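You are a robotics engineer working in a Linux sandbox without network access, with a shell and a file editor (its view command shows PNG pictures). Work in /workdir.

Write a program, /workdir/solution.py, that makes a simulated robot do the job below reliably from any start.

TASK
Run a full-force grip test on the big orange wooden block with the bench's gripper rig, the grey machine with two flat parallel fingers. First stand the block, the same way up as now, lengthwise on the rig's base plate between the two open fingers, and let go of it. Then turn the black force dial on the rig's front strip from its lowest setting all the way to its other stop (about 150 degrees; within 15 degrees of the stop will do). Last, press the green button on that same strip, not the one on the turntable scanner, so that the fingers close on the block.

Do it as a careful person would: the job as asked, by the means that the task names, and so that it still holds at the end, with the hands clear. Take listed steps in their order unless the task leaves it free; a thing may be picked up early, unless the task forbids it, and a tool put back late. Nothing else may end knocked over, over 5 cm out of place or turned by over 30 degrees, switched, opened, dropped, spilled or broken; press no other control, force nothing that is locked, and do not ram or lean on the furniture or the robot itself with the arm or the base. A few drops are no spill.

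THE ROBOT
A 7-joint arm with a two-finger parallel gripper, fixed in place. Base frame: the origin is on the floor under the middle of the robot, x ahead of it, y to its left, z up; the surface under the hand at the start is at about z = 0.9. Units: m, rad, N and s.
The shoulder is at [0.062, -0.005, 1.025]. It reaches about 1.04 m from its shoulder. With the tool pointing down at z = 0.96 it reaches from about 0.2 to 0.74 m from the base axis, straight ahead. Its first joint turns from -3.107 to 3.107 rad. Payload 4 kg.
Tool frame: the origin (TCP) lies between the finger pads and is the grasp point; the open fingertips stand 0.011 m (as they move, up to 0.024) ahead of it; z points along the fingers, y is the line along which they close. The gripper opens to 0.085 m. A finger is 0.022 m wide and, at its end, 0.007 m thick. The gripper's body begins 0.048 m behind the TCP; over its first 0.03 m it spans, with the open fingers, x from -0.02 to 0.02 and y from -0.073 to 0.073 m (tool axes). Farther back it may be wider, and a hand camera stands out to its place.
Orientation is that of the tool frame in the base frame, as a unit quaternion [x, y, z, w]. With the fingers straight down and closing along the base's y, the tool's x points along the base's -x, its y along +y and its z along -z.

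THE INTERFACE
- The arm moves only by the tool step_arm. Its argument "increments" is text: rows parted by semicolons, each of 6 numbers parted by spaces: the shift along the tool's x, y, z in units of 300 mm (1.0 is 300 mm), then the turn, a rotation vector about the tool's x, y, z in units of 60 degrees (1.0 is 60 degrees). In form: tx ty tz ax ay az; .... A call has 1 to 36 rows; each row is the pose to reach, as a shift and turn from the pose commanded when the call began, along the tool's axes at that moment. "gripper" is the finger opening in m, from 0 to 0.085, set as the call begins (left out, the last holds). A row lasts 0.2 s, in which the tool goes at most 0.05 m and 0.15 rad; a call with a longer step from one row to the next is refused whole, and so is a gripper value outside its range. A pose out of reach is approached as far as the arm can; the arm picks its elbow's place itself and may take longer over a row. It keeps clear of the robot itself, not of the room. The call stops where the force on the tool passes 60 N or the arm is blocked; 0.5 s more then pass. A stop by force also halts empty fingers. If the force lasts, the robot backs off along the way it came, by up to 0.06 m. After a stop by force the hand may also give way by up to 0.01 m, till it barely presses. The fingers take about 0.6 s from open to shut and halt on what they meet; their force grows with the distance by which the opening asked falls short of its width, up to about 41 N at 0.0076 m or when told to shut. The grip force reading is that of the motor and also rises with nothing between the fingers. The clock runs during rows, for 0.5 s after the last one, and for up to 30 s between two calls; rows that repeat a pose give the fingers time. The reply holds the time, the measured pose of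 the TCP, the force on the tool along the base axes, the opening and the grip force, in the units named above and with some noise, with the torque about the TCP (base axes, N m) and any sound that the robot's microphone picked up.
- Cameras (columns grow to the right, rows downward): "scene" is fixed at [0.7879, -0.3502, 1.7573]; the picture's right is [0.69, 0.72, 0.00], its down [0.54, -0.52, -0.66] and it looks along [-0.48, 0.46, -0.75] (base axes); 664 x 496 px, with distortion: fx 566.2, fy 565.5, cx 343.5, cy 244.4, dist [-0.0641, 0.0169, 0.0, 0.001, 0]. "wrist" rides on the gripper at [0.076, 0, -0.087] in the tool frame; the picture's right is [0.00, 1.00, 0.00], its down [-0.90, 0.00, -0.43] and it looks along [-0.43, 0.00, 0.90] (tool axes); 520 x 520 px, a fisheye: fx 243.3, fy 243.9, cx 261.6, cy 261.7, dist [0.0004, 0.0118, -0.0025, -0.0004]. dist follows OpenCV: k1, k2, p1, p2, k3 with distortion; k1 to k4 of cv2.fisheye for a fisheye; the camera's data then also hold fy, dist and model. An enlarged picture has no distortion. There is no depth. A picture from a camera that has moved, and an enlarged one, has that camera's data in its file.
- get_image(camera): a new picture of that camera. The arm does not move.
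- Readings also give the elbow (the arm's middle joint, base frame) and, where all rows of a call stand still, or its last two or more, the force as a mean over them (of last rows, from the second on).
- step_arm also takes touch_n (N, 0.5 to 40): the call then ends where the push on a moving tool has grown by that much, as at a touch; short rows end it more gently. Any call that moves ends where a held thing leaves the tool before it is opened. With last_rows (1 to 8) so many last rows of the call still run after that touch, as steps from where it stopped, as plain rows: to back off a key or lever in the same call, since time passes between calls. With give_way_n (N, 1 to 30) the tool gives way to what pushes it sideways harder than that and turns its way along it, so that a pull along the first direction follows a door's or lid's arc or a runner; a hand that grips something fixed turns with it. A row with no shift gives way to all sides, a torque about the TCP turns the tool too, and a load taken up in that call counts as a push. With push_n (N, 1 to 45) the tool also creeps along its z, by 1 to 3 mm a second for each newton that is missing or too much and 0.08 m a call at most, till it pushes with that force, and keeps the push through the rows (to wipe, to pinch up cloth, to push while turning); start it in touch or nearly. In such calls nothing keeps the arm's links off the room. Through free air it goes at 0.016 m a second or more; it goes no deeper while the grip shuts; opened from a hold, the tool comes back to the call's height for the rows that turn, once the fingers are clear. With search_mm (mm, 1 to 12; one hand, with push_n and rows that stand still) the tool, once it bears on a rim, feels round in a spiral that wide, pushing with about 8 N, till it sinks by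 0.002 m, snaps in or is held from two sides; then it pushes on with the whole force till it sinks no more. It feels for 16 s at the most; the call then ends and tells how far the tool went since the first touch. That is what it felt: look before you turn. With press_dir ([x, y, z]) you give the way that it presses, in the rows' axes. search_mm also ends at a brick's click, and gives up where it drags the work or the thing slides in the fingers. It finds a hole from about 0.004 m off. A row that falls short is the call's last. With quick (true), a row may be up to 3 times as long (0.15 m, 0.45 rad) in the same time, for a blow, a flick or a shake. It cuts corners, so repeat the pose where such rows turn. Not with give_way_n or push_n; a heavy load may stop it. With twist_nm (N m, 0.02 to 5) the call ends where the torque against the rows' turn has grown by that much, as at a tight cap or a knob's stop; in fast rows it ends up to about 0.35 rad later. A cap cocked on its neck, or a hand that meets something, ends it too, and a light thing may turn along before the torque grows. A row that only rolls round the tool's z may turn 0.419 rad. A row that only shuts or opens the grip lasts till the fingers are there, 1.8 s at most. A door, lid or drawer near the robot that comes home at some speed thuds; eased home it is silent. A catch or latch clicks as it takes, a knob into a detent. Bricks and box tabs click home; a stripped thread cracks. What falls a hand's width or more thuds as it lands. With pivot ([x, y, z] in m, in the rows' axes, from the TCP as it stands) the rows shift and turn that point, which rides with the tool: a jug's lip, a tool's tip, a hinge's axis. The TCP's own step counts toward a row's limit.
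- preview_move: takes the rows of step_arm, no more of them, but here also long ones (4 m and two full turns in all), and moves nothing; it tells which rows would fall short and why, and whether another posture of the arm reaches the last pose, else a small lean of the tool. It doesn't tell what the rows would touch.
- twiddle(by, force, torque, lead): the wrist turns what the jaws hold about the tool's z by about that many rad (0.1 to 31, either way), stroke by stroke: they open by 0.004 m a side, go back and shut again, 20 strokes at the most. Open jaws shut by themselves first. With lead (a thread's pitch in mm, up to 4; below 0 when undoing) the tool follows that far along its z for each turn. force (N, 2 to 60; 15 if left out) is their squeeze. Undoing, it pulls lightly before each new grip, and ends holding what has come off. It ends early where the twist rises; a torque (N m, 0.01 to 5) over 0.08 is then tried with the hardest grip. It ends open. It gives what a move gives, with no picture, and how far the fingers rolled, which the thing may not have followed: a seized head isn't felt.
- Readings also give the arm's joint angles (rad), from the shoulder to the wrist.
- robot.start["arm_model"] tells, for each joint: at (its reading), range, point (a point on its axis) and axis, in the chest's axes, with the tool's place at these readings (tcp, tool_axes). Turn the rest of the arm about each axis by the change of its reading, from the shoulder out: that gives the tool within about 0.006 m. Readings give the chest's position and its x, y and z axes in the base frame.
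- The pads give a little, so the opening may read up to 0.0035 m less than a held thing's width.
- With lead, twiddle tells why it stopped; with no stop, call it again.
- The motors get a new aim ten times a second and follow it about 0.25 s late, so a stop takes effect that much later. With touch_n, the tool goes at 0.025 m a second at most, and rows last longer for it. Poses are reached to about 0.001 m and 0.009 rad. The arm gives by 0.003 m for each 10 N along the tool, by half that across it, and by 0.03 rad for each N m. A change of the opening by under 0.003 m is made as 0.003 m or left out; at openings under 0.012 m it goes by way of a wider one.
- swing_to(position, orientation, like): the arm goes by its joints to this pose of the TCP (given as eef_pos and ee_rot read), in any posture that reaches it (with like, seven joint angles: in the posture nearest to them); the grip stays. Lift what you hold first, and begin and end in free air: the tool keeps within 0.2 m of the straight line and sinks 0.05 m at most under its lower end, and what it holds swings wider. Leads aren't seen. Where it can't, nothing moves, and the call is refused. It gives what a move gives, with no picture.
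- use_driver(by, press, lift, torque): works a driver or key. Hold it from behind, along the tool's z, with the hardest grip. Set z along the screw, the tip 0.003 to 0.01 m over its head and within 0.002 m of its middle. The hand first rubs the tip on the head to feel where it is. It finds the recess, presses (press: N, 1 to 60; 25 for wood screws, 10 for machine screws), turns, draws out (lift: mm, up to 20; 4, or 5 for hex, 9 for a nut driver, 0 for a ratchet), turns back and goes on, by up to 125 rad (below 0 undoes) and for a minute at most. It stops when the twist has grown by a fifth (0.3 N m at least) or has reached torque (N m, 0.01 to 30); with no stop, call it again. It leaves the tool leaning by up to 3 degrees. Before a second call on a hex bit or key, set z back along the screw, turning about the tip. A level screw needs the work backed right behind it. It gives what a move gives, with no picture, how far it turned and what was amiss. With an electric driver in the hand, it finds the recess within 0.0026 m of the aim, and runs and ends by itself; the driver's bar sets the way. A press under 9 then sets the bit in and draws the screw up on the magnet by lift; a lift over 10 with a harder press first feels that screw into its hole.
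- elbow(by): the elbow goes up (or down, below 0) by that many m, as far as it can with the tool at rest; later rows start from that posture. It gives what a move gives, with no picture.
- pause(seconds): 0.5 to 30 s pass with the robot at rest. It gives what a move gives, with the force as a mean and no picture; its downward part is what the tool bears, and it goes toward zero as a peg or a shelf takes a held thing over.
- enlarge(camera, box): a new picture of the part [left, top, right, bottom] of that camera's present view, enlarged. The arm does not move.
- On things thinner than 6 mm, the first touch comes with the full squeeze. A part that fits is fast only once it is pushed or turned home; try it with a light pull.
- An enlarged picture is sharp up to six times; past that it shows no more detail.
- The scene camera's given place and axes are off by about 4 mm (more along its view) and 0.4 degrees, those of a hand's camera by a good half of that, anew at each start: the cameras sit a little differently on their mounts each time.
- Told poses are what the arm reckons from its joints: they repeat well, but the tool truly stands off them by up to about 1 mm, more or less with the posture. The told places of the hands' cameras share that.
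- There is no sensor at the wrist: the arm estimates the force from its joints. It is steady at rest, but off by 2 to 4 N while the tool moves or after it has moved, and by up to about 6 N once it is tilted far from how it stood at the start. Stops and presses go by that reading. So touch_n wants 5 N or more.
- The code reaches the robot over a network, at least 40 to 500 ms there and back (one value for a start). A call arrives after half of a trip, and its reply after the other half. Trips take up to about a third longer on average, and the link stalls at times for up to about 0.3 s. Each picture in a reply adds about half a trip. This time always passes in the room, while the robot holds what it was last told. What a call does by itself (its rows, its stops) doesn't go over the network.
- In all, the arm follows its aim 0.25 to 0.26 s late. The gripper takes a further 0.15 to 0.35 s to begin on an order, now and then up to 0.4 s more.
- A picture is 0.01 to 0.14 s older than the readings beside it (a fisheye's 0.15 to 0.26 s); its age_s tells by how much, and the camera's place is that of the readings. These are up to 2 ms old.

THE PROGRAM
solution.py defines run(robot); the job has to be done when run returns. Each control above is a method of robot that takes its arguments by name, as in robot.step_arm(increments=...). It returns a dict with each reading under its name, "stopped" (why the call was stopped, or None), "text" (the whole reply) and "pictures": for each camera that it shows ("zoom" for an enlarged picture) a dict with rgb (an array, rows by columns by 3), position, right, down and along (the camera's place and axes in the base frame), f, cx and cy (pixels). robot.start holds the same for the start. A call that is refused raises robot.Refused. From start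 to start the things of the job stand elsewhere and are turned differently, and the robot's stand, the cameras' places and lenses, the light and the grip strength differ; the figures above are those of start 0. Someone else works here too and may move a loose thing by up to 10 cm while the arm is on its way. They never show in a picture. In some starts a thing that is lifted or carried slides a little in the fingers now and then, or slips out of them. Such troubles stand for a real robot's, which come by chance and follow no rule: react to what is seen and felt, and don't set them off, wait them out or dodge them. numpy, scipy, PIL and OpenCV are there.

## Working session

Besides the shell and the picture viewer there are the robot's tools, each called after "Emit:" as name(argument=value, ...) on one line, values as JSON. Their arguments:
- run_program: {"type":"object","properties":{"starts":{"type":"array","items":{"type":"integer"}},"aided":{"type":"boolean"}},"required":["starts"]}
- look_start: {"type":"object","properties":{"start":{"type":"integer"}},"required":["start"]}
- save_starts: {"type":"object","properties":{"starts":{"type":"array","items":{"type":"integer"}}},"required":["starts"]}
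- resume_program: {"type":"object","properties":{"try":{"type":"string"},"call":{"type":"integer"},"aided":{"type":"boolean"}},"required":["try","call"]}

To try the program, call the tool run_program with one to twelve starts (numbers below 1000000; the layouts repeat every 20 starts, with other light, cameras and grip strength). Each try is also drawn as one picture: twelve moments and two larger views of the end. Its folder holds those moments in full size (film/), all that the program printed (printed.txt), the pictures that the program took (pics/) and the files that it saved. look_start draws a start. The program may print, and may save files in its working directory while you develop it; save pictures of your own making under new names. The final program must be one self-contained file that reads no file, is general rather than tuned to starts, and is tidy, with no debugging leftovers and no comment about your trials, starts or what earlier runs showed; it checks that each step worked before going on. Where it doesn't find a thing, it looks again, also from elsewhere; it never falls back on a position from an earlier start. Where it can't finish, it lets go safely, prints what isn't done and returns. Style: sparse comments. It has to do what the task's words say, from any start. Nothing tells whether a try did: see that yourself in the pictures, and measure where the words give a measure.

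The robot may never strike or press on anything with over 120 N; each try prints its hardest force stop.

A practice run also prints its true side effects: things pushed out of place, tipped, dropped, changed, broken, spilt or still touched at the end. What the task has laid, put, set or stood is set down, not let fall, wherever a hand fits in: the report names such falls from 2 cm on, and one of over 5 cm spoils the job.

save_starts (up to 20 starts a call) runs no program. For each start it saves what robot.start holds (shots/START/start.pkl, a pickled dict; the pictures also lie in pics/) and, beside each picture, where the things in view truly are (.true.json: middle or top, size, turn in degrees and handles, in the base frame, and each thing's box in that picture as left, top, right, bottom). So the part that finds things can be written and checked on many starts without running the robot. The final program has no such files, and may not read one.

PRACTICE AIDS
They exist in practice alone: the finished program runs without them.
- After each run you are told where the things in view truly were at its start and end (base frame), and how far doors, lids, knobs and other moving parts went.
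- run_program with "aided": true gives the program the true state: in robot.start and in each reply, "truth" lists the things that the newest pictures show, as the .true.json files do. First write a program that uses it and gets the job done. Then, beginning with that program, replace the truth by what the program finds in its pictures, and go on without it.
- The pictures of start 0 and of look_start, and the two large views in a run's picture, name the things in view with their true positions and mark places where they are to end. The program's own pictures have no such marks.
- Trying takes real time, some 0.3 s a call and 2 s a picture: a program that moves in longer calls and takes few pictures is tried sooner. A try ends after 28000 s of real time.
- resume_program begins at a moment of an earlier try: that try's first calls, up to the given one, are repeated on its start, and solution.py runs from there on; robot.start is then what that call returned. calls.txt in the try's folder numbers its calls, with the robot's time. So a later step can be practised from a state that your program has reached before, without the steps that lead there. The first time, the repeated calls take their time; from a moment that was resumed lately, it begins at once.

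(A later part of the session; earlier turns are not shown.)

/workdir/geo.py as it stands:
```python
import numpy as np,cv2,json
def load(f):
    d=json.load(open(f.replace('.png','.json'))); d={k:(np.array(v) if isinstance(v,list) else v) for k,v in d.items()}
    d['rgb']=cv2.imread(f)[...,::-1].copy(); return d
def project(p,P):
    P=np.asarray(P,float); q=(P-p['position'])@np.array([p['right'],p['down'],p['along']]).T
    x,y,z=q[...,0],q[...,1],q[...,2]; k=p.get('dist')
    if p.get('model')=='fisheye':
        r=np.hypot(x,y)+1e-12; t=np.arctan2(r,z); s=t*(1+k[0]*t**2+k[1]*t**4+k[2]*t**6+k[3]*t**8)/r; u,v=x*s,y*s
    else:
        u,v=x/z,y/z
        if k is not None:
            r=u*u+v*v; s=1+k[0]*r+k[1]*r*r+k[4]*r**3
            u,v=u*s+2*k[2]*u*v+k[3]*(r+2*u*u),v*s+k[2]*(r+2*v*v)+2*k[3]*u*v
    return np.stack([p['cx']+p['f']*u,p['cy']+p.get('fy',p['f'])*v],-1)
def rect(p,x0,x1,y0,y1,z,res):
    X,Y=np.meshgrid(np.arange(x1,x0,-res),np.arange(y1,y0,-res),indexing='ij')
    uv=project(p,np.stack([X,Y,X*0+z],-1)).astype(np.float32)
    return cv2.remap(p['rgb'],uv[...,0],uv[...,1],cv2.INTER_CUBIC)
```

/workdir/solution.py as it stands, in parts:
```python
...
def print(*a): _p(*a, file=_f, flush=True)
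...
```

View /tmp/a.png

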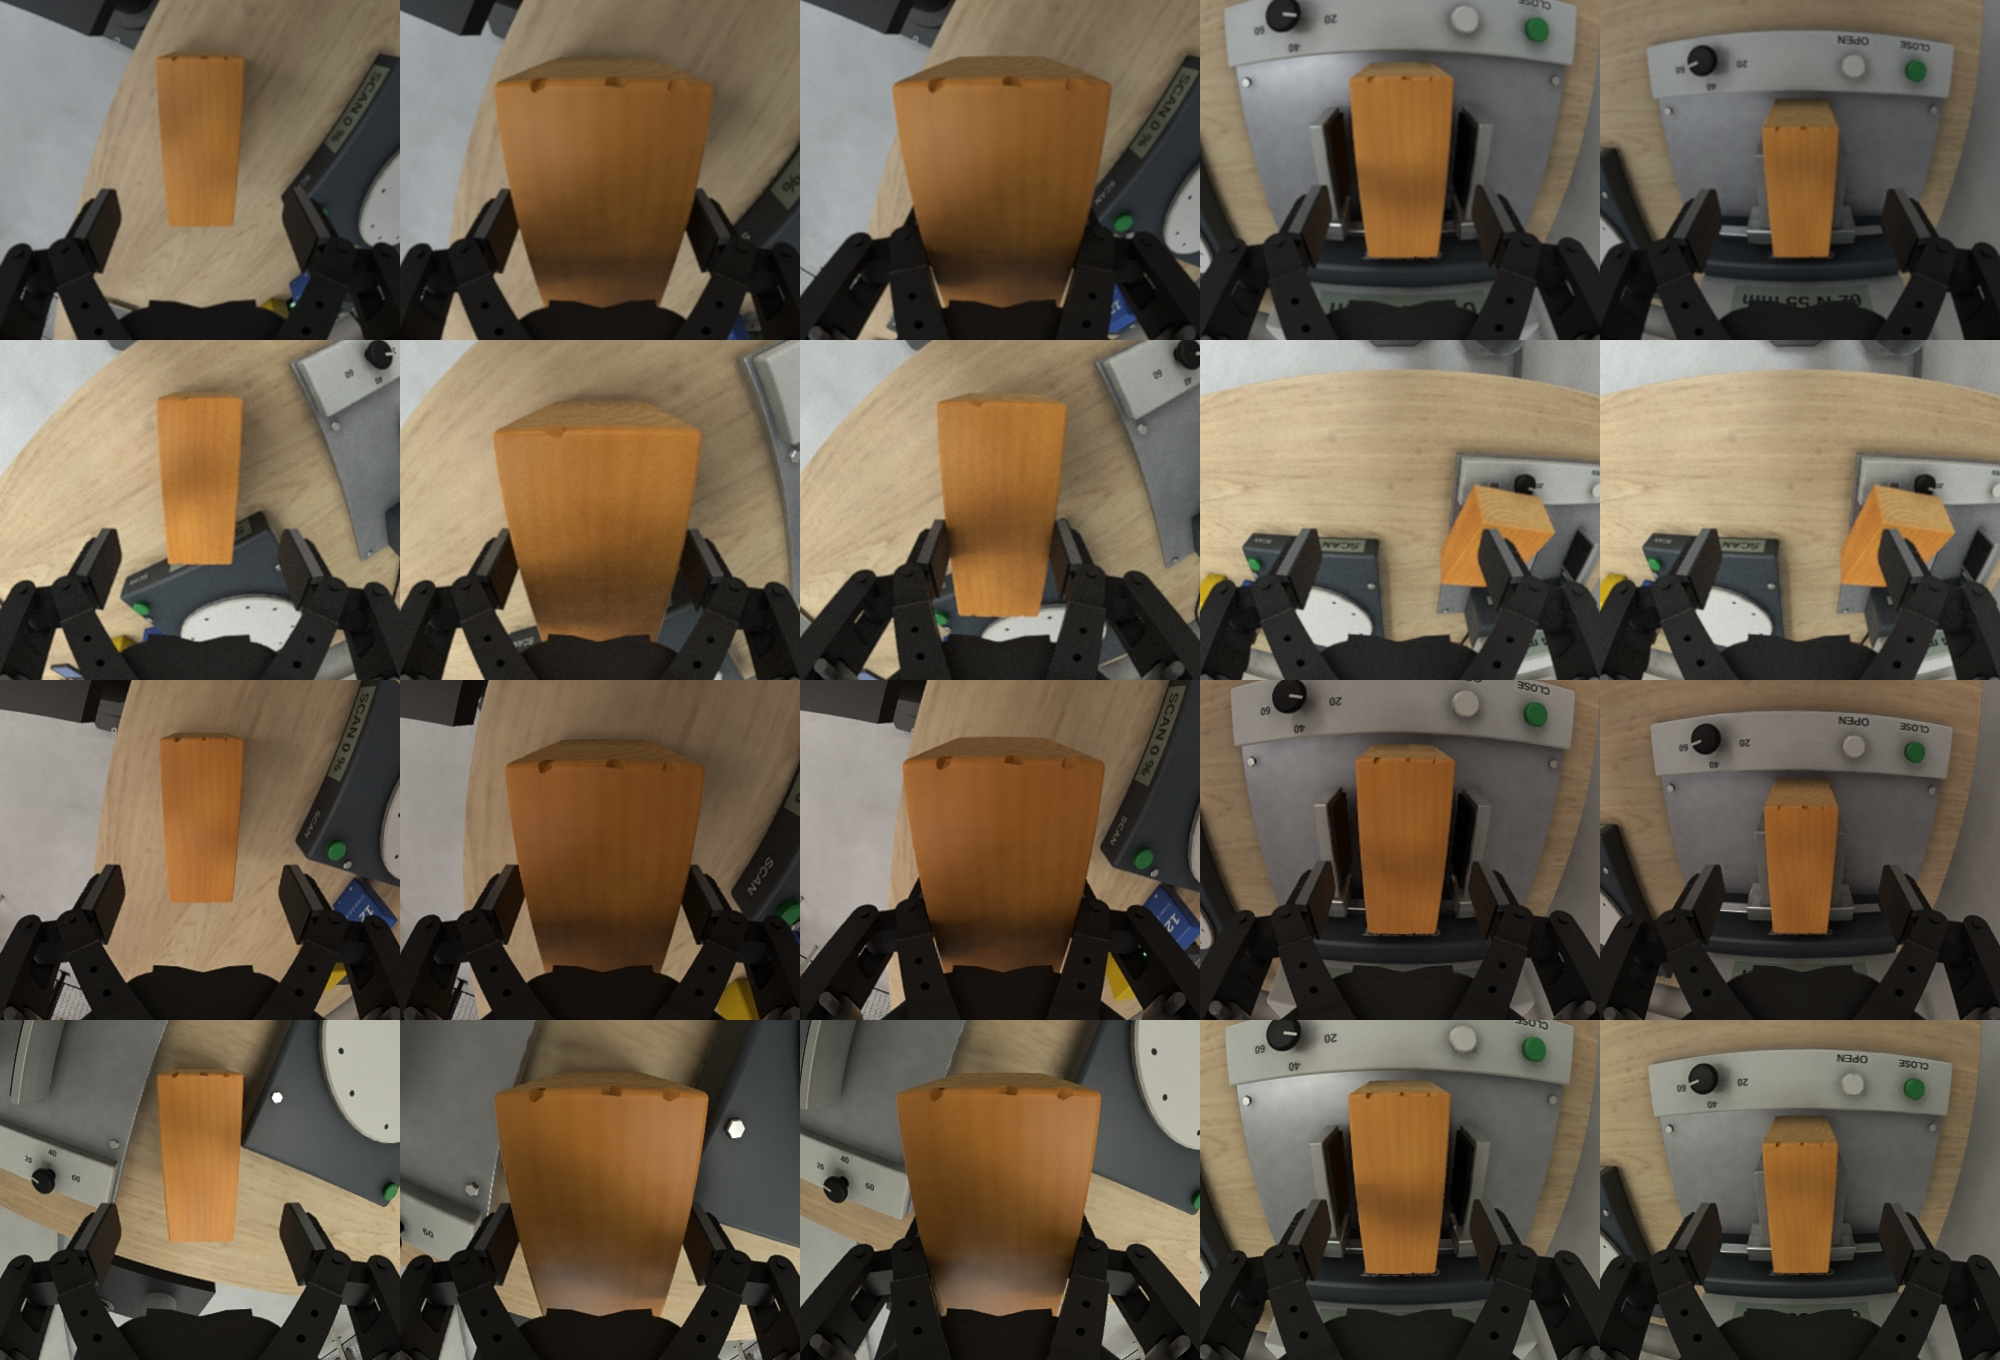

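```bash
cd /workdir; cp solution.py aided_v0.py; cat > part_vision.py <<'E'
"""Grip test: stand the orange block in the rig, turn the force dial up, press the green button."""
from dataclasses import dataclass
from itertools import product

import cv2
import numpy as np
from scipy.ndimage import map_coordinates
from scipy.optimize import least_squares
from scipy.spatial.transform import Rotation

DEG = np.pi / 180
UP = np.array([0.0, 0.0, 1.0])
BENCH_Z = 0.9
BLOCK = np.array([0.135, 0.055, 0.093])

# Rig frame: origin on the base plate between the fingers, x from the front strip to the housing.
PLATE_HEIGHT = 0.012
STRIP_TOP = 0.018
FINGER_TOP = 0.061
PAD_Y = 0.052
DIAL = np.array([-0.115, -0.090, 0.037])
DIAL_RADIUS = 0.0148
DIAL_TOP = 0.043
DIAL_STOP = -75 * DEG
BUTTON = np.array([-0.105, 0.115, 0.024])
BUTTON_RADIUS = 0.011
BUTTON_TOP = 0.029


def wrap(angle, period=2 * np.pi):
    return (angle + period / 2) % period - period / 2


def about_z(yaw):
    return Rotation.from_rotvec(yaw * UP)


def heading(vector):
    return np.arctan2(vector[1], vector[0])


def spokes(angles):
    return np.stack([np.cos(angles), np.sin(angles), np.zeros_like(angles)], -1)


@dataclass
class Rig:
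    origin: np.ndarray
    yaw: float

    def at(self, points):
        return self.origin + np.asarray(points) @ about_z(self.yaw).as_matrix().T

    def local(self, points):
        return (np.asarray(points) - self.origin) @ about_z(self.yaw).as_matrix()


@dataclass
class Block:
    centre: np.ndarray
    yaw: float
    pitch: float = 0.0
    roll: float = 0.0
    score: float = 0.0

    @property
    def axes(self):
        return Rotation.from_euler('ZYX', [self.yaw, self.pitch, self.roll]).as_matrix()

    @property
    def tilt(self):
        return np.arccos(np.clip(self.axes[2, 2], -1, 1))

    @property
    def bottom(self):
        return self.centre[2] - np.abs(self.axes[2]) @ BLOCK / 2

    def outline(self, eye):
        """Outward normals of the planes through the eye that touch the block's outline."""
        axes, half = self.axes, BLOCK / 2
        eye = (eye - self.centre) @ axes
        normals = []
        for (a, b), s, t in product(((0, 1), (1, 2), (2, 0)), (-1, 1), (-1, 1)):
            if (s * eye[a] > half[a]) != (t * eye[b] > half[b]):
                normal = np.zeros(3)
                normal[a], normal[b] = t * half[b] - eye[b], eye[a] - s * half[a]
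                normals.append(normal * np.sign(normal @ eye) / np.linalg.norm(normal))
        return np.array(normals or [np.zeros(3)]) @ axes.T


class View:
    """A picture with its camera model and colour measures."""

    def __init__(self, picture):
        self.eye = np.array(picture['position'], float)
        self.axes = np.array([picture['right'], picture['down'], picture['along']], float)
        self.f = picture['f']
        self.matrix = np.array([[self.f, 0, picture['cx']],
                                [0, picture.get('fy', self.f), picture['cy']], [0, 0, 1]])
        self.dist = np.array(picture.get('dist', np.zeros(5)), float)
        self.lens = cv2.fisheye if picture.get('model') == 'fisheye' else cv2
        rgb = cv2.GaussianBlur(np.asarray(picture['rgb'], np.float32), (0, 0), 0.8)
        r, g, b = np.moveaxis(rgb, -1, 0)
        self.grey = rgb.mean(axis=2)
        self.green = (g - np.maximum(r, b)) / (g + 10)
        hue = (g - b) / np.maximum(r - b, 1)
        self.warmth = (r - b) / (r + b + 6) * ((hue > 0.25) & (hue < 0.76) & (r > 30))

    def rays(self, pixels):
        pixels = np.asarray(pixels, float).reshape(-1, 1, 2)
        flat = self.lens.undistortPoints(pixels, self.matrix, self.dist).reshape(-1, 2)
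        rays = np.c_[flat, np.ones(len(flat))] @ self.axes
        return rays / np.linalg.norm(rays, axis=1, keepdims=True)

    def at_height(self, ray, z):
        return self.eye + ray * (z - self.eye[2]) / min(ray[2], -1e-3)

    def sample(self, image, points):
        """The image's values at places in the room; 0 where they are out of view."""
        seen = (points.reshape(-1, 1, 3) - self.eye) @ self.axes.T
        pixels = self.lens.projectPoints(seen, np.zeros(3), np.zeros(3), self.matrix, self.dist)[0]
        values = map_coordinates(image, pixels.reshape(-1, 2).T[::-1], order=1)
        return (values * (seen[:, 0, 2] > 0)).reshape(points.shape[:-1])


def fit_disc(view, image, centre, radius):
    """Middle of a level disc that is bright in the image, or None."""
    ways = spokes(np.arange(0, 360, 7.5) * DEG)
    for spread in (0.8, 0.5, 0.35):
        radii = radius * np.linspace(1 - spread, 1 + spread, 61)
        values = view.sample(image, centre + ways[:, None] * radii[:, None])
        rim = ways[:, :2] * radii[3 + np.argmax(values[:, :-6] - values[:, 6:], axis=1), None]
        fit = least_squares(lambda v: np.linalg.norm(rim - v[:2], axis=1) - v[2], [0, 0, radius],
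                            loss='cauchy', f_scale=0.0007, x_scale=0.001)
        centre = centre + [fit.x[0], fit.x[1], 0]
    is_round = np.median(np.abs(fit.fun)) < 0.1 * radius and 0.75 < fit.x[2] / radius < 1.3
    return centre if is_round else None


def find_rig(view):
    """The rig, known by a green button and a black dial at the two ends of a pale strip."""
    strip = np.array([[x, y, STRIP_TOP] for x in (-0.095, -0.11, -0.125)
                      for y in (-0.135, -0.04, -0.02, 0.0, 0.02, 0.08, 0.138)])
    knob = DIAL + 0.006 * spokes(np.arange(6) * 60 * DEG)
    yaws = np.arange(-180, 180, 1.5) * DEG
    probes = np.array([about_z(yaw).apply(np.r_[knob, strip] - BUTTON) for yaw in yaws])
    _, _, stats, middles = cv2.connectedComponentsWithStats((view.green > 0.2).astype(np.uint8))
    best, rig = 0.4, None
    for area, middle in zip(stats[1:, cv2.CC_STAT_AREA], middles[1:]):
        button = view.at_height(view.rays(middle)[0], BENCH_Z + PLATE_HEIGHT + BUTTON[2])
        radius = np.sqrt(area / np.pi) / view.f * np.linalg.norm(button - view.eye)
        if area < 8 or not 0.5 < radius / BUTTON_RADIUS < 1.8:
            continue
        grey = view.sample(view.grey, button + probes)
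        dull, pale = np.percentile(grey[:, len(knob):], [15, 85], axis=1)
        contrast = (dull - grey[:, :len(knob)].mean(axis=1)) / (pale + 10)
        i = np.argmax(contrast)
        if contrast[i] > best:
            best, rig = contrast[i], Rig(button - about_z(yaws[i]).apply(BUTTON), yaws[i])
    return rig


def refine_rig(view, rig):
    """Fits dial and button; their spacing gives the rig's height."""
    span = np.linalg.norm((BUTTON - DIAL)[:2])
    for _ in range(3):
        dial = fit_disc(view, -view.grey, rig.at(DIAL), DIAL_RADIUS)
        button = fit_disc(view, view.green, rig.at(BUTTON), BUTTON_RADIUS)
        if dial is None or button is None:
            return None
        middle = (dial + button) / 2
        middle = view.eye + (middle - view.eye) * span / np.linalg.norm((button - dial)[:2])
        yaw = wrap(heading(button - dial) - heading(BUTTON - DIAL))
        rig = Rig(middle - about_z(yaw).apply((DIAL + BUTTON) / 2), yaw)
    return rig


def read_dial(view, rig):
    """The dial's middle and its pointer's angle in the rig frame, or None."""
    middle = fit_disc(view, -view.grey, rig.at(DIAL), DIAL_RADIUS)
    if middle is None:
        return None
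    angles = np.arange(-180, 180, 1.0) * DEG
    points = spokes(angles + rig.yaw)[:, None] * np.linspace(0.006, 0.011, 6)[:, None]
    grey = view.sample(view.grey, middle + (DIAL_TOP - DIAL[2]) * UP + points).mean(axis=1)
    mark = grey - np.median(grey)
    if mark.max() < 0.5 * np.median(grey) + 8:
        return None
    weights = np.maximum(mark - 0.6 * mark.max(), 0)
    return middle, heading(weights @ spokes(angles))


def pads_shown(view, rig):
    """For each of the rig's fingers, the width of the dark band seen beside the block's place."""
    across = np.arange(0.030, 0.066, 0.0005)
    widths = []
    for side in (-1, 1):
        points = [[[x, side * y, FINGER_TOP] for x in np.linspace(-0.025, -0.005, 6)] for y in across]
        points = rig.at(points)
        grey = np.median(view.sample(view.grey, points), axis=1)
        widths.append(0.0005 * np.sum(grey < 0.4 * np.percentile(grey, 80)))
    return np.array(widths)


def orange_patches(view):
    """Masks of the largest patches that are a much stronger orange than the bench."""
    wood = view.warmth[(view.warmth > 0.08) & (view.warmth < 0.32)]
    wood = np.median(wood) if wood.size > 2000 else 0.18
    mask = (view.warmth > wood + 0.13).astype(np.uint8)
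    mask = cv2.morphologyEx(mask, cv2.MORPH_OPEN, np.ones((3, 3), np.uint8))
    _, labels, stats, _ = cv2.connectedComponentsWithStats(mask)
    areas = stats[1:, cv2.CC_STAT_AREA]
    return [labels == i + 1 for i in np.argsort(-areas)[:3] if areas[i] > 250]


def fit_block(view, patch, guesses, tilting=False):
    """Fits the block's outline to an orange patch, starting from the best of the guesses."""
    contours = cv2.findContours(patch.astype(np.uint8), cv2.RETR_EXTERNAL, cv2.CHAIN_APPROX_NONE)[0]
    edge = max(contours, key=len)[:, 0]
    edge = edge[::1 + len(edge) // 300]
    rays = view.rays(edge)
    # Something dark, such as the hand, may hide the true edge.
    dark = (view.grey < 0.5 * np.median(view.grey[patch])) & ~patch
    hidden = cv2.dilate(dark.astype(np.uint8), np.ones((7, 7), np.uint8))[edge[:, 1], edge[:, 0]] > 0

    def outside(block, rays):
        return (rays @ block.outline(view.eye).T).max(axis=1) * view.f + 0.5

    def refine(guess, loss, hidden_weight, steps):
        def block(v):
            lean = v[4:] if tilting else (0, 0)
            return Block(guess.centre + v[:3] / 100, guess.yaw + v[3] / 10,
                         guess.pitch + lean[0] / 10, guess.roll + lean[1] / 10)

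        def misfit(v):
            gaps = outside(block(v), rays)
            return np.r_[np.where(hidden & (gaps < 0), hidden_weight, 1) * gaps, 0.5 * v[2], v[4:]]

        fit = least_squares(misfit, np.zeros(6 if tilting else 4), loss=loss, f_scale=1.5,
                            max_nfev=steps)
        return fit.cost, block(fit.x)

    _, block = min((refine(guess, 'soft_l1', 0.02, 15) for guess in guesses), key=lambda fit: fit[0])
    _, block = refine(block, 'cauchy', 0.5, 30)
    rows, columns = np.mgrid[0:patch.shape[0]:3, 0:patch.shape[1]:3].reshape(2, -1)
    inside = outside(block, view.rays(np.c_[columns, rows])) < 0.5
    orange, shown = patch[rows, columns], ~dark[rows, columns]
    overlap = np.sum(inside & orange) / max(np.sum((inside & shown) | orange), 1)
    on_edge = np.abs(outside(block, rays)) < 2.5
    block.score = overlap * np.sum(on_edge) / max(np.sum(on_edge | ~hidden), 30)
    return block


def find_block(view, bench_z, pitch=0.0, roll=0.0):
    """The best match for the block at rest on the bench, upright unless pitch or roll are given."""
    found = []
    for patch in orange_patches(view):
        ray = view.rays(np.argwhere(patch)[::7, ::-1]).mean(axis=0)
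        centre = view.at_height(ray, bench_z - Block(np.zeros(3), 0, pitch, roll).bottom)
        if np.hypot(*centre[:2]) < 0.85:
            guesses = [Block(centre, yaw * DEG, pitch, roll) for yaw in range(0, 180, 30)]
            block = fit_block(view, patch, guesses)
            if -0.025 < block.bottom - bench_z < 0.07:
                found.append(block)
    return max(found, key=lambda block: block.score, default=None)
E
cat > t_vis.py <<'E'
import time,json,glob,numpy as np
from geo import load
from part_vision import *
for s in range(20):
  th={}
  for c in('scene','wrist'):
    for t in json.load(open(f'shots/{s}/pics/000_{c}.true.json'))['things']: th[t['name']]=t
  row=f'{s:2d}'
  for c in('scene','wrist'):
    v=View(load(f'shots/{s}/pics/000_{c}.png')); t0=time.time()
    r=find_rig(v); b=find_block(v,0.9); bed=np.array(th['gripper test bed']['top']); tb=th['wooden block']
    row+=' | rig '+('None' if r is None else f'{np.round((r.origin-bed)*1000).astype(int)[:2]} {r.yaw/DEG:.1f}')
    row+=' blk '+('None' if b is None else f"{np.round((b.centre-tb['centre'])*1000).astype(int)} {wrap(b.yaw-tb['yaw']*DEG,np.pi)/DEG:.1f} s{b.score:.2f}")+f' {time.time()-t0:.1f}s'
  print(row)
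E
python3 t_vis.py
```

```text
 0 | rig [-6 -1] 0.0 blk [ -7   4 -11] 0.3 s1.00 0.2s | rig [ 0 -1] -1.5 blk [ 4 -4 -1] -0.4 s0.97 0.1s
 1 | rig [-6  8] -3.0 blk [13  8 -6] 0.4 s0.97 0.6s | rig [-5 -6] -1.5 blk [-1 -7  0] -1.0 s0.96 0.2s
 2 | rig [14 -2] 1.5 blk [12 -4  2] -0.1 s0.98 0.1s | rig [ -6 -11] -3.0 blk [ 3 -8 -6] -1.7 s0.74 0.1s
 3 | rig [-2 -5] -3.0 blk [ 6 -2 -2] -1.2 s0.99 0.5s | rig [-215  217] -177.0 blk [0 0 2] -0.8 s0.98 0.2s
 4 | rig [2 0] 1.5 blk [ 0  1 -3] 0.3 s0.97 0.2s | rig None blk [ 0 -2 -5] -0.3 s0.96 0.1s
 5 | rig [2 4] 1.5 blk [3 1 5] 0.7 s0.99 0.1s | rig [-224  208] -172.5 blk [ 0 -2 -6] 0.2 s0.99 0.2s
 6 | rig [-11   2] -1.5 blk [-7  4 -1] -0.2 s0.98 0.1s | rig [-230  212] -169.5 blk [-2 -1  2] -0.2 s0.99 0.1s
 7 | rig [9 4] 1.5 blk [ 4  6 -6] 0.4 s0.98 0.1s | rig [-5 -7] -1.5 blk [ 0 -5 -1] 0.4 s0.99 0.1s
 8 | rig [-4  8] 1.5 blk [-8  8  3] -0.7 s0.96 0.3s | rig [-7 -9] -1.5 blk None 0.3s
 9 | rig [5 6] 1.5 blk [ -7  -1 -19] 0.5 s0.98 0.1s | rig [-7 -8] -3.0 blk [ 1 -9 -6] 0.5 s0.93 0.1s
10 | rig [  4 -13] -3.0 blk [ 12 -11   1] -0.7 s0.99 0.5s | rig [-4 -4] -1.5 blk [-1  0 -1] -0.9 s0.99 0.1s
11 | rig [56 94] 39.0 blk [ 7  3 -3] -0.3 s0.98 0.1s | rig [-6 -3] -1.5 blk [-2 -2  0] -0.4 s0.96 0.1s
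12 | rig [ 6 10] 1.5 blk [1 5 1] -1.1 s0.97 0.1s | rig [-224  226] -174.0 blk [-1  0  4] -0.5 s0.99 0.2s
13 | rig [3 7] 1.5 blk [0 1 0] 0.4 s0.98 0.1s | rig [-4 -5] -1.5 blk [ 2 -5 -1] 0.5 s1.00 0.3s
14 | rig [5 2] 1.5 blk [ 1 -1 -2] 0.1 s0.99 0.1s | rig [-4 -5] -1.5 blk None 0.3s
15 | rig [-1  0] 1.5 blk None 0.3s | rig [-8 -4] -1.5 blk None 0.4s
16 | rig [2 1] 1.5 blk [-3  4 -9] 0.4 s0.99 0.1s | rig [-4 -4] -1.5 blk [  4 -10  -5] -0.1 s0.98 0.3s
17 | rig [2 4] 1.5 blk None 0.2s | rig [-6  0] -1.5 blk [-2 -2  0] 0.2 s0.99 0.1s
18 | rig [2 4] 1.5 blk [-3  2 -6] 0.5 s0.99 0.1s | rig [-4 -4] -1.5 blk [ 1 -1  1] 0.0 s0.97 0.2s
19 | rig [ -2 -12] 0.0 blk [-3 -3 -2] -0.0 s0.95 0.2s | rig [-2 -5] -1.5 blk [ 2 -3 -3] -0.5 s0.98 0.3s
```

```bash
cd /workdir; python3 - <<'E'
s=open('part_vision.py').read()
s=s.replace('''    wood = view.warmth[(view.warmth > 0.08) & (view.warmth < 0.32)]
    wood = np.median(wood) if wood.size > 2000 else 0.18
    mask = (view.warmth > wood + 0.13).astype(np.uint8)
''','''    strongest = cv2.erode(view.warmth, np.ones((9, 9), np.uint8)).max()
    mask = (view.warmth > max(0.6 * strongest, 0.22)).astype(np.uint8)
''')
a=s.index('def find_rig'); b=s.index('def refine_rig')
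s=s[:a]+'''def find_rig(view):
    """The rig, known by a green button and a black dial on a pale strip with bench before it."""
    knob = DIAL + 0.007 * spokes(np.arange(6) * 60 * DEG)
    strip = np.array([[x, y, STRIP_TOP] for x in (-0.095, -0.11, -0.125)
                      for y in (-0.135, -0.04, -0.02, 0.0, 0.02, 0.08, 0.138)])
    bench = np.array([[-0.17, y, -PLATE_HEIGHT] for y in np.linspace(-0.14, 0.14, 8)])
    yaws = np.arange(-180, 180, 1.0) * DEG
    knob, strip, bench = (np.array([about_z(yaw).apply(points - BUTTON) for yaw in yaws])
                          for points in (knob, strip, bench))
    _, _, stats, middles = cv2.connectedComponentsWithStats((view.green > 0.2).astype(np.uint8))
    best, rig = 0.35, None
    for area, middle in zip(stats[1:, cv2.CC_STAT_AREA], middles[1:]):
        button = view.at_height(view.rays(middle)[0], BENCH_Z + PLATE_HEIGHT + BUTTON[2])
        radius = np.sqrt(area / np.pi) / view.f * np.linalg.norm(button - view.eye)
        if area < 8 or not 0.5 < radius / BUTTON_RADIUS < 1.8:
            continue
        dull, pale = np.percentile(view.sample(view.grey, button + strip), [15, 85], axis=1)
        contrast = (dull - view.sample(view.grey, button + knob).mean(axis=1)) / (pale + 10)
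        wood = np.median(view.sample(view.warmth, button + bench), axis=1)
        tint = np.percentile(view.sample(view.warmth, button + strip), 85, axis=1)
        contrast *= wood > tint + 0.04
        i = np.argmax(contrast)
        if contrast[i] > best:
            best, rig = contrast[i], Rig(button - about_z(yaws[i]).apply(BUTTON), yaws[i])
    return rig


'''+s[b:]
open('part_vision.py','w').write(s)
E
python3 t_vis.py | sed 's/ [0-9.]*s\b//g'
cat > t_vis2.py <<'E'
import json,glob,re,numpy as np
from geo import load
from part_vision import *
np.set_printoptions(suppress=True,linewidth=200)
for d in ['runs/003_start0']+[f'runs/004_start{s}' for s in (1,5,8,15)]:
    s=int(d.split('start')[1]); th={}
    for c in('scene','wrist'):
        for t in json.load(open(f'shots/{s}/pics/000_{c}.true.json'))['things']: th[t['name']]=t
    bed=np.array(th['gripper test bed']['top'])
    fs=sorted(glob.glob(d+'/pics/*wrist.png'))
    v=View(load(fs[2])); r0=find_rig(v); r=refine_rig(v,r0)
    print(d,'rig',np.round((r.origin-bed)*1000,1),round(r.yaw/DEG,2),'pads',pads_shown(v,r))
    for f in fs[2:]:
        v=View(load(f)); o=''
        if np.linalg.norm(v.eye[:2]-r.at(DIAL)[:2])<0.12 and v.eye[2]>1.08:
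            x=read_dial(v,r)
            o+=' dial '+('None' if x is None else f'{np.round((x[0]-bed-DIAL)*1000,1)} {x[1]/DEG:.1f}')
        if abs(v.eye[1]-bed[1])<0.005: o+=f' pads {pads_shown(v,r)}'
        if o: print('   ',f[-13:-10],v.eye.round(3),o)
E
python3 t_vis2.py | head -42
```

```text
 0 | rig [-2  3] 2.0 blk [-10   6 -19] 0.2 s0.99 | rig [1 0] -1.0 blk [  7 -10  -6] -0.0 s0.99
 1 | rig [-4  9] -2.0 blk [-358  351    1] -14.7 s0.02 | rig [-4 -5] -1.0 blk [-1 -7  0] -1.0 s0.97
 2 | rig [15 -1] 2.0 blk [  5 -13 -14] 0.0 s1.00 | rig [ -6 -11] -3.0 blk [ 3 -8 -5] -1.7 s0.74
 3 | rig [-2 -5] -3.0 blk [ 25 -16 -24] -1.1 s0.70 | rig [-2 -9] -1.0 blk [0 0 2] -0.8 s0.98
 4 | rig [-1 -3] 0.0 blk [ 0  0 -2] 0.3 s0.97 | rig None blk [-3  3  0] -0.4 s0.96
 5 | rig [3 5] 2.0 blk [-1  0 -2] 0.7 s0.99 | rig [ 0 -7] 0.0 blk [ 251 -262   21] 29.3 s0.83
 6 | rig [-8  5] 0.0 blk [-7  6 -4] -0.4 s0.98 | rig [-3  1] -1.0 blk [-2 -1  2] -0.2 s0.99
 7 | rig [6 2] 0.0 blk [ 4  5 -5] 0.4 s0.98 | rig [ 1 -3] 1.0 blk [ 1 -7 -3] 0.4 s0.98
 8 | rig [-3  9] 2.0 blk [-14  -5 -18] -0.4 s0.98 | rig [-6 -8] -1.0 blk None
 9 | rig [6 6] 2.0 blk [ -3   1 -10] 0.4 s0.99 | rig [-5 -6] -2.0 blk [  6 -15 -11] 0.7 s0.95
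10 | rig [  6 -11] -2.0 blk None | rig [-5 -5] -2.0 blk [ 2 -1 -6] -1.1 s0.98
11 | rig [10  6] 2.0 blk [ -2  -6 -16] -0.0 s0.99 | rig [-7 -4] -2.0 blk [-2 -2 -1] -0.4 s0.97
12 | rig [ 7 11] 2.0 blk [4 5 7] -1.1 s0.97 | rig [ 0 10] 1.0 blk [ 2 -4 -4] -0.5 s0.98
13 | rig [0 4] 0.0 blk [0 1 0] 0.4 s0.98 | rig [-3 -4] -1.0 blk [  3 -10  -5] 0.3 s0.98
14 | rig [6 3] 2.0 blk [ 1 -1 -2] 0.1 s0.99 | rig [-5 -6] -2.0 blk None
15 | rig [0 1] 2.0 blk [-1 -7  8] -0.3 s0.98 | rig [-9 -5] -2.0 blk [-401   59    1] 55.7 s0.04
16 | rig [-1 -2] 0.0 blk [-3  5 -9] 0.4 s0.99 | rig [-5 -5] -2.0 blk [  4 -10  -5] -0.1 s0.98
17 | rig [1 3] 1.0 blk [ 2 -5 12] 1.0 s0.99 | rig [-7 -1] -2.0 blk [  5 -10  -8] -0.5 s0.72
18 | rig [3 5] 2.0 blk [-4  4 -9] 0.4 s0.99 | rig [-3 -3] -1.0 blk [ 3 -1 -2] 0.1 s0.97
19 | rig [ -2 -12] 0.0 blk [-3 -5  3] 0.0 s0.94 | rig [-3 -6] -2.0 blk [ 4 -7 -7] -0.5 s0.97
runs/003_start0 rig [ 1.1 -1.1  2.7] 0.05 pads [0.0145 0.0115]
    003 [0.43  0.32  1.187]  dial [ 1.2 -1.2  2.7] 76.3 pads [0.0145 0.0115]
    016 [0.461 0.139 1.131]  dial [-0.  -2.4  2.7] 74.1
    019 [0.449 0.319 1.13 ]  dial [ 1.1 -1.4  2.7] 76.5 pads [0. 0.]
    021 [0.501 0.32  1.107]  dial [ 1.5 -1.2  2.7] 74.8 pads [0. 0.]
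    024 [0.501 0.32  1.063]  pads [0.011  0.0115]
    026 [0.501 0.319 1.063]  pads [0.011 0.012]
    028 [0.49  0.32  1.132]  dial [ 1.4 -1.1  2.7] 74.9 pads [0.02 0.02]
    032 [0.387 0.217 1.088]  dial [ 0.9 -1.9  2.7] 78.6
    054 [0.52  0.277 1.117]  dial [0.2 0.7 2.7] -70.4
    058 [0.386 0.23  1.088]  dial [ 0.6 -1.9  2.7] -78.9
    083 [0.45  0.32  1.167]  dial [ 1.2 -1.1  2.7] -73.9 pads [0. 0.]
runs/004_start1 rig [-1.1 -2.5  1.7] -0.04 pads [0.015 0.011]
    003 [0.381 0.32  1.186]  dial [-1.1 -2.5  1.7] 76.2 pads [0.015 0.011]
    018 [0.364 0.134 1.132]  dial [-1.3 -2.2  1.7] 75.9
    020 [0.401 0.32  1.131]  dial [-1.  -2.4  1.7] 76.1 pads [0. 0.]
    022 [0.451 0.32  1.107]  dial [-0.7 -2.   1.7] 74.5 pads [0. 0.]
    025 [0.45  0.319 1.063]  pads [0.0115 0.0105]
    027 [0.45  0.319 1.063]  pads [0.0125 0.01  ]
    029 [0.441 0.319 1.132]  dial [-0.9 -2.1  1.7] 74.6 pads [0.0205 0.019 ]
    033 [0.337 0.216 1.087]  dial [-0.8 -2.   1.7] 78.8
    048 [0.481 0.259 1.117]  dial [ 1.7 -0.7  1.7] -71.3
    052 [0.336 0.23  1.088]  dial [-0.8 -1.7  1.7] -78.3
    067 [0.4   0.32  1.167]  dial [-1.5 -2.6  1.7] -72.9 pads [0. 0.]
runs/004_start5 rig [ 0.2 -1.2 -4. ] -0.39 pads [0.0145 0.0115]
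    003 [0.379 0.32  1.186]  dial [-0.5 -0.4 -4. ] 77.0 pads [0.0145 0.0115]
    018 [0.373 0.128 1.132]  dial [ 0.2 -1.4 -4. ] 75.7
    021 [0.399 0.321 1.131]  dial [-0.7  0.3 -4. ] 76.2 pads [0. 0.]
    023 [0.45  0.32  1.107]  dial [-0.2  0.7 -4. ] 74.6 pads [0. 0.]
    026 [0.449 0.32  1.062]  pads [0.0145 0.0115]
    028 [0.45  0.321 1.062]  pads [0.0145 0.011 ]
    031 [0.439 0.32  1.132]  dial [-0.4  0.4 -4. ] 74.5 pads [0.022 0.019]
    034 [0.336 0.217 1.087]  dial [ 0.  0. -4.] 78.8
    050 [0.468 0.278 1.117]  dial [-1.4  0.  -4. ] -70.3
    054 [0.334 0.23  1.087]  dial [-0.2 -0.2 -4. ] -77.4
    070 [0.4   0.32  1.166]  dial [-0.5  0.3 -4. ] -72.9 pads [0. 0.]
runs/004_start8 rig [ 0.7 -4.2 -3. ] -0.07 pads [0.0145 0.0105]
    003 [0.482 0.32  1.187]  dial [ 0.6 -4.1 -3. ] 76.5 pads [0.0145 0.0105]
    017 [0.565 0.214 1.131]  dial [-2.9 -0.6 -3. ] 71.6
    019 [0.5   0.319 1.132]  dial [ 0.6 -4.2 -3. ] 76.0 pads [0. 0.]
    022 [0.551 0.319 1.107]  dial [ 0.7 -4.2 -3. ] 74.8 pads [0. 0.]
    024 [0.552 0.321 1.062]  pads [0.0135 0.011 ]
```

```bash
cd /workdir; python3 - <<'E'
s=open('part_vision.py').read()
a=s.index('def orange_patches'); b=s.index('def fit_block')
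s=s[:a]+'''def orange_patches(view):
    """Masks of patches that are a stronger orange than their surroundings, cut at several levels."""
    for level in (0.24, 0.30, 0.37):
        mask = (view.warmth > level).astype(np.uint8)
        mask = cv2.morphologyEx(mask, cv2.MORPH_OPEN, np.ones((3, 3), np.uint8))
        _, labels, stats, _ = cv2.connectedComponentsWithStats(mask)
        areas = stats[1:, cv2.CC_STAT_AREA]
        for i in np.argsort(-areas)[:3]:
            patch = labels == i + 1
            if areas[i] > 400 and np.median(view.warmth[patch]) > level + 0.06:
                yield patch


'''+s[b:]
s=s.replace('''    block.score = overlap * np.sum(on_edge) / max(np.sum(on_edge | ~hidden), 30)
''','''    agreement = np.sum(on_edge) / max(np.sum(on_edge | ~hidden), 30)
    block.score = overlap * agreement * min(1, np.sum(inside & orange) / (0.7 * np.sum(inside) + 1))
''')
a=s.index('def find_block')
s=s[:a]+'''def best_fit(blocks):
    best = None
    for block in blocks:
        if block.score > (best.score if best else 0.5):
            best = block
        if block.score > 0.95:
            break
    return best


def find_block(view, bench_z, pitch=0.0, roll=0.0):
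    """The block at rest on the bench or the rig, upright unless pitch or roll are given."""
    def fits():
        for patch in orange_patches(view):
            ray = view.rays(np.argwhere(patch)[::7, ::-1]).mean(axis=0)
            centre = view.at_height(ray, bench_z - Block(np.zeros(3), 0, pitch, roll).bottom)
            if np.hypot(*centre[:2]) < 0.85:
                guesses = [Block(centre, yaw * DEG, pitch, roll) for yaw in range(0, 180, 30)]
                block = fit_block(view, patch, guesses)
                if -0.025 < block.bottom - bench_z < 0.07:
                    yield block
    return best_fit(fits())


def track_block(view, expected):
    """The block near its expected pose, which may have slid down or tilted."""
    guesses = [Block(expected.centre - drop * UP, expected.yaw) for drop in (0, 0.03)]
    fits = (fit_block(view, patch, guesses, tilting=True) for patch in orange_patches(view))
    return best_fit(block for block in fits if np.linalg.norm(block.centre - expected.centre) < 0.07)
'''
s=s.replace("DIAL_TOP = 0.043","DIAL_TOP = 0.042")
open('part_vision.py','w').write(s)
E
python3 t_vis.py | sed 's/ [0-9.]*s\b//g; s/rig \[[^]]*\] [-0-9.]*//g' | paste - -
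cat > t_vis3.py <<'E'
import json,glob,re,numpy as np,time
from geo import load
from part_vision import *
np.set_printoptions(suppress=True,linewidth=200)
for d in [f'runs/004_start{s}' for s in (1,2,5,8,15)]:
    L=open(d+'/log.txt').read().split('\n'); B=[];tag='start'
    for l in L:
        m=re.match(r'    block (\[.*?\]) (\S+) (\S+)',l)
        if m: B.append((tag,np.array(eval(m[1])),float(m[2]),float(m[3])))
        elif l: tag=l.split(' ')[0]
    fs=sorted(glob.glob(d+'/pics/*wrist.png'))[1:]
    print(d)
    for f,(tag,c,y,t) in zip(fs,B):
        if tag not in('rig','hover','down','lift','carry','set','end') and not(tag=='up' and abs(load(f)['position'][1]-c[1])<0.01): continue
        v=View(load(f)); t0=time.time()
        if tag in('rig','hover','up','end'): b=find_block(v,0.9)
        else: b=track_block(v,Block(c+[0.003,0,0.04 if d[-1]=='2' and tag!='down' else 0.003],y*DEG+0.02))
        print('  ',tag,'None' if b is None else f'{np.round((b.centre-c)*1000).astype(int)} y{wrap(b.yaw-y*DEG,np.pi)/DEG:.1f} p{b.pitch/DEG:.1f} r{b.roll/DEG:.1f} s{b.score:.2f} {time.time()-t0:.1f}s',end=';')
    print()
E
python3 t_vis3.py
```

```text
 0 |  blk [-5  3 -7] 0.2 s1.00 |  blk [ 2 -1  2] -0.5 s0.97	 1 |  blk [-13  28  17] 0.5 s0.99 |  blk [-2  0  7] -0.6 s0.97
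 2 |  blk [15  1 10] 0.1 s0.97 |  blk [ 3 -8 -6] -1.7 s0.75	 3 |  blk [-3  4  8] -1.2 s0.99 |  blk [-2 -1  6] -0.8 s0.98
 4 |  blk [ 1 -2  3] 0.5 s0.96 | rig None blk [  5  -9 -12] -0.2 s0.99	 5 |  blk [ 7  2 11] 0.6 s0.98 |  blk [-3  1  0] 0.3 s0.98
 6 |  blk [-6  1  3] -0.2 s0.98 |  blk [-3 -3  4] -0.5 s0.99	 7 |  blk [ 6 -7 16] 0.3 s0.99 |  blk [ 0 -3  1] 0.4 s1.00
 8 |  blk [-11   0  -9] -0.5 s0.98 |  blk None	 9 |  blk [-1  2 -7] 0.4 s0.99 |  blk [  9 -19 -15] 0.9 s0.97
10 |  blk [-12   1  22] -0.6 s0.98 |  blk [-8  1  7] -1.2 s0.99	11 |  blk [ 3 -1 -9] -0.1 s0.98 |  blk [-4  2  5] -0.2 s0.96
12 |  blk [10  4 17] -1.0 s0.98 |  blk [-2  2  7] -0.5 s0.99	13 |  blk [ 7 -5 19] 0.5 s0.99 |  blk [ 1 -2  1] 0.7 s0.99
14 |  blk [ 5 -4 12] 0.0 s0.96 |  blk None	15 |  blk [-1 -7  8] -0.3 s0.98 |  blk None
16 |  blk [ 4 -8 19] 0.4 s0.97 |  blk [-15  18  14] 0.8 s0.98	17 |  blk [  2 -19  42] 1.2 s0.96 |  blk [-2 -2  0] 0.3 s0.98
18 |  blk [-1  0  2] 0.4 s0.98 |  blk [-4 -3  7] -0.2 s0.96	19 |  blk [-2  0 -8] -0.0 s0.96 |  blk [-10  14  11] -0.0 s0.97
runs/004_start1
   rig [  2 -23  -8] y-2.5 p0.0 r0.0 s0.61 0.2s;   hover [-1  0  3] y-0.2 p0.0 r0.0 s0.97 0.1s;   hover [-1  0  3] y-0.2 p0.0 r0.0 s0.99 0.1s;   down [ 0 -1  1] y-0.3 p0.3 r0.6 s0.93 0.3s;   lift [1 0 0] y0.2 p0.5 r0.8 s0.99 0.0s;   carry [-1 -1  1] y0.3 p0.7 r-0.4 s0.99 0.1s;   carry [ 1 -2  1] y-0.4 p0.1 r-0.2 s0.99 0.0s;   set [ 4 12 15] y-0.9 p-6.2 r24.5 s0.99 0.2s;   up [ 0 -2  5] y0.2 p0.0 r0.0 s0.97 0.1s;   end [ 1 -2  2] y0.1 p0.0 r0.0 s0.99 0.1s;
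runs/004_start2
   rig None;   hover [ 0  2 -3] y0.5 p0.0 r0.0 s0.97 0.2s;   hover [-1 -1  2] y-0.1 p0.0 r0.0 s0.98 0.1s;   down [ 1 -2 -2] y0.3 p-0.2 r-0.1 s0.95 0.3s;   lift [ 1 -3 -3] y-0.0 p0.2 r0.2 s0.99 0.2s;   carry [ 2 -4 -3] y-0.9 p1.1 r1.1 s0.96 0.2s;   carry [-4 -5  0] y-3.2 p-13.9 r-48.2 s0.67 0.3s;   carry [ 5 -2 -6] y-0.7 p-18.7 r90.5 s0.87 0.4s;
runs/004_start5
   rig None;   hover [ 0  0 -3] y-1.2 p0.0 r0.0 s0.97 0.4s;   hover [-1  0 -4] y-0.6 p0.0 r0.0 s0.98 0.2s;   down [ 0  0 -5] y-0.4 p0.4 r0.9 s0.95 0.5s;   lift [-1 -1 -5] y-0.3 p0.4 r0.1 s0.99 0.2s;   carry [-1 -1 -5] y-0.4 p0.9 r-1.8 s0.95 0.1s;   carry [ 0  0 -5] y-0.5 p0.0 r-0.4 s1.00 0.1s;   set [ 1  1 -5] y-0.5 p-0.0 r0.5 s0.99 0.1s;   up [ 0 -1 -1] y-0.8 p0.0 r0.0 s0.99 0.1s;   end [ 0  0 -2] y-0.2 p0.0 r0.0 s0.99 0.1s;
runs/004_start8
   rig [  6 -17 -12] y-0.5 p0.0 r0.0 s0.72 0.4s;   hover [ 1  3 -1] y-0.2 p0.0 r0.0 s0.98 0.2s;   down [ 1  5 -2] y-0.5 p-0.8 r5.4 s0.79 0.2s;   lift [ 1  4 -4] y-0.4 p-0.5 r4.4 s0.91 0.2s;   carry [-2 -1 -3] y-0.1 p0.2 r0.0 s0.99 0.1s;   carry [ 1 -2 -3] y-0.4 p0.8 r-0.4 s0.99 0.1s;   set [  6 -14   8] y0.9 p6.4 r20.7 s0.97 0.2s;   up [ 1 -3  2] y-0.2 p0.0 r0.0 s0.98 0.1s;   end [ 1 -3  2] y-0.0 p0.0 r0.0 s0.98 0.2s;
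runs/004_start15
   rig [-2  1  2] y-0.5 p0.0 r0.0 s0.99 0.3s;   hover [ 3  3 -1] y0.1 p0.0 r0.0 s0.97 0.3s;   down [ 2  3 -2] y-0.3 p0.9 r-1.3 s0.66 0.3s;   lift [ 3  2 -3] y-0.1 p0.8 r2.3 s0.69 0.2s;   carry [-1  2 -3] y0.7 p0.3 r-0.2 s0.99 0.0s;   carry [-2  0 -2] y-0.1 p-0.3 r1.2 s0.99 0.1s;   set [-1  0 -2] y0.2 p-0.1 r0.9 s0.97 0.1s;   up [-1  0  1] y0.2 p0.0 r0.0 s0.98 0.2s;   end [-1  0  0] y0.1 p0.0 r0.0 s0.99 0.1s;
```

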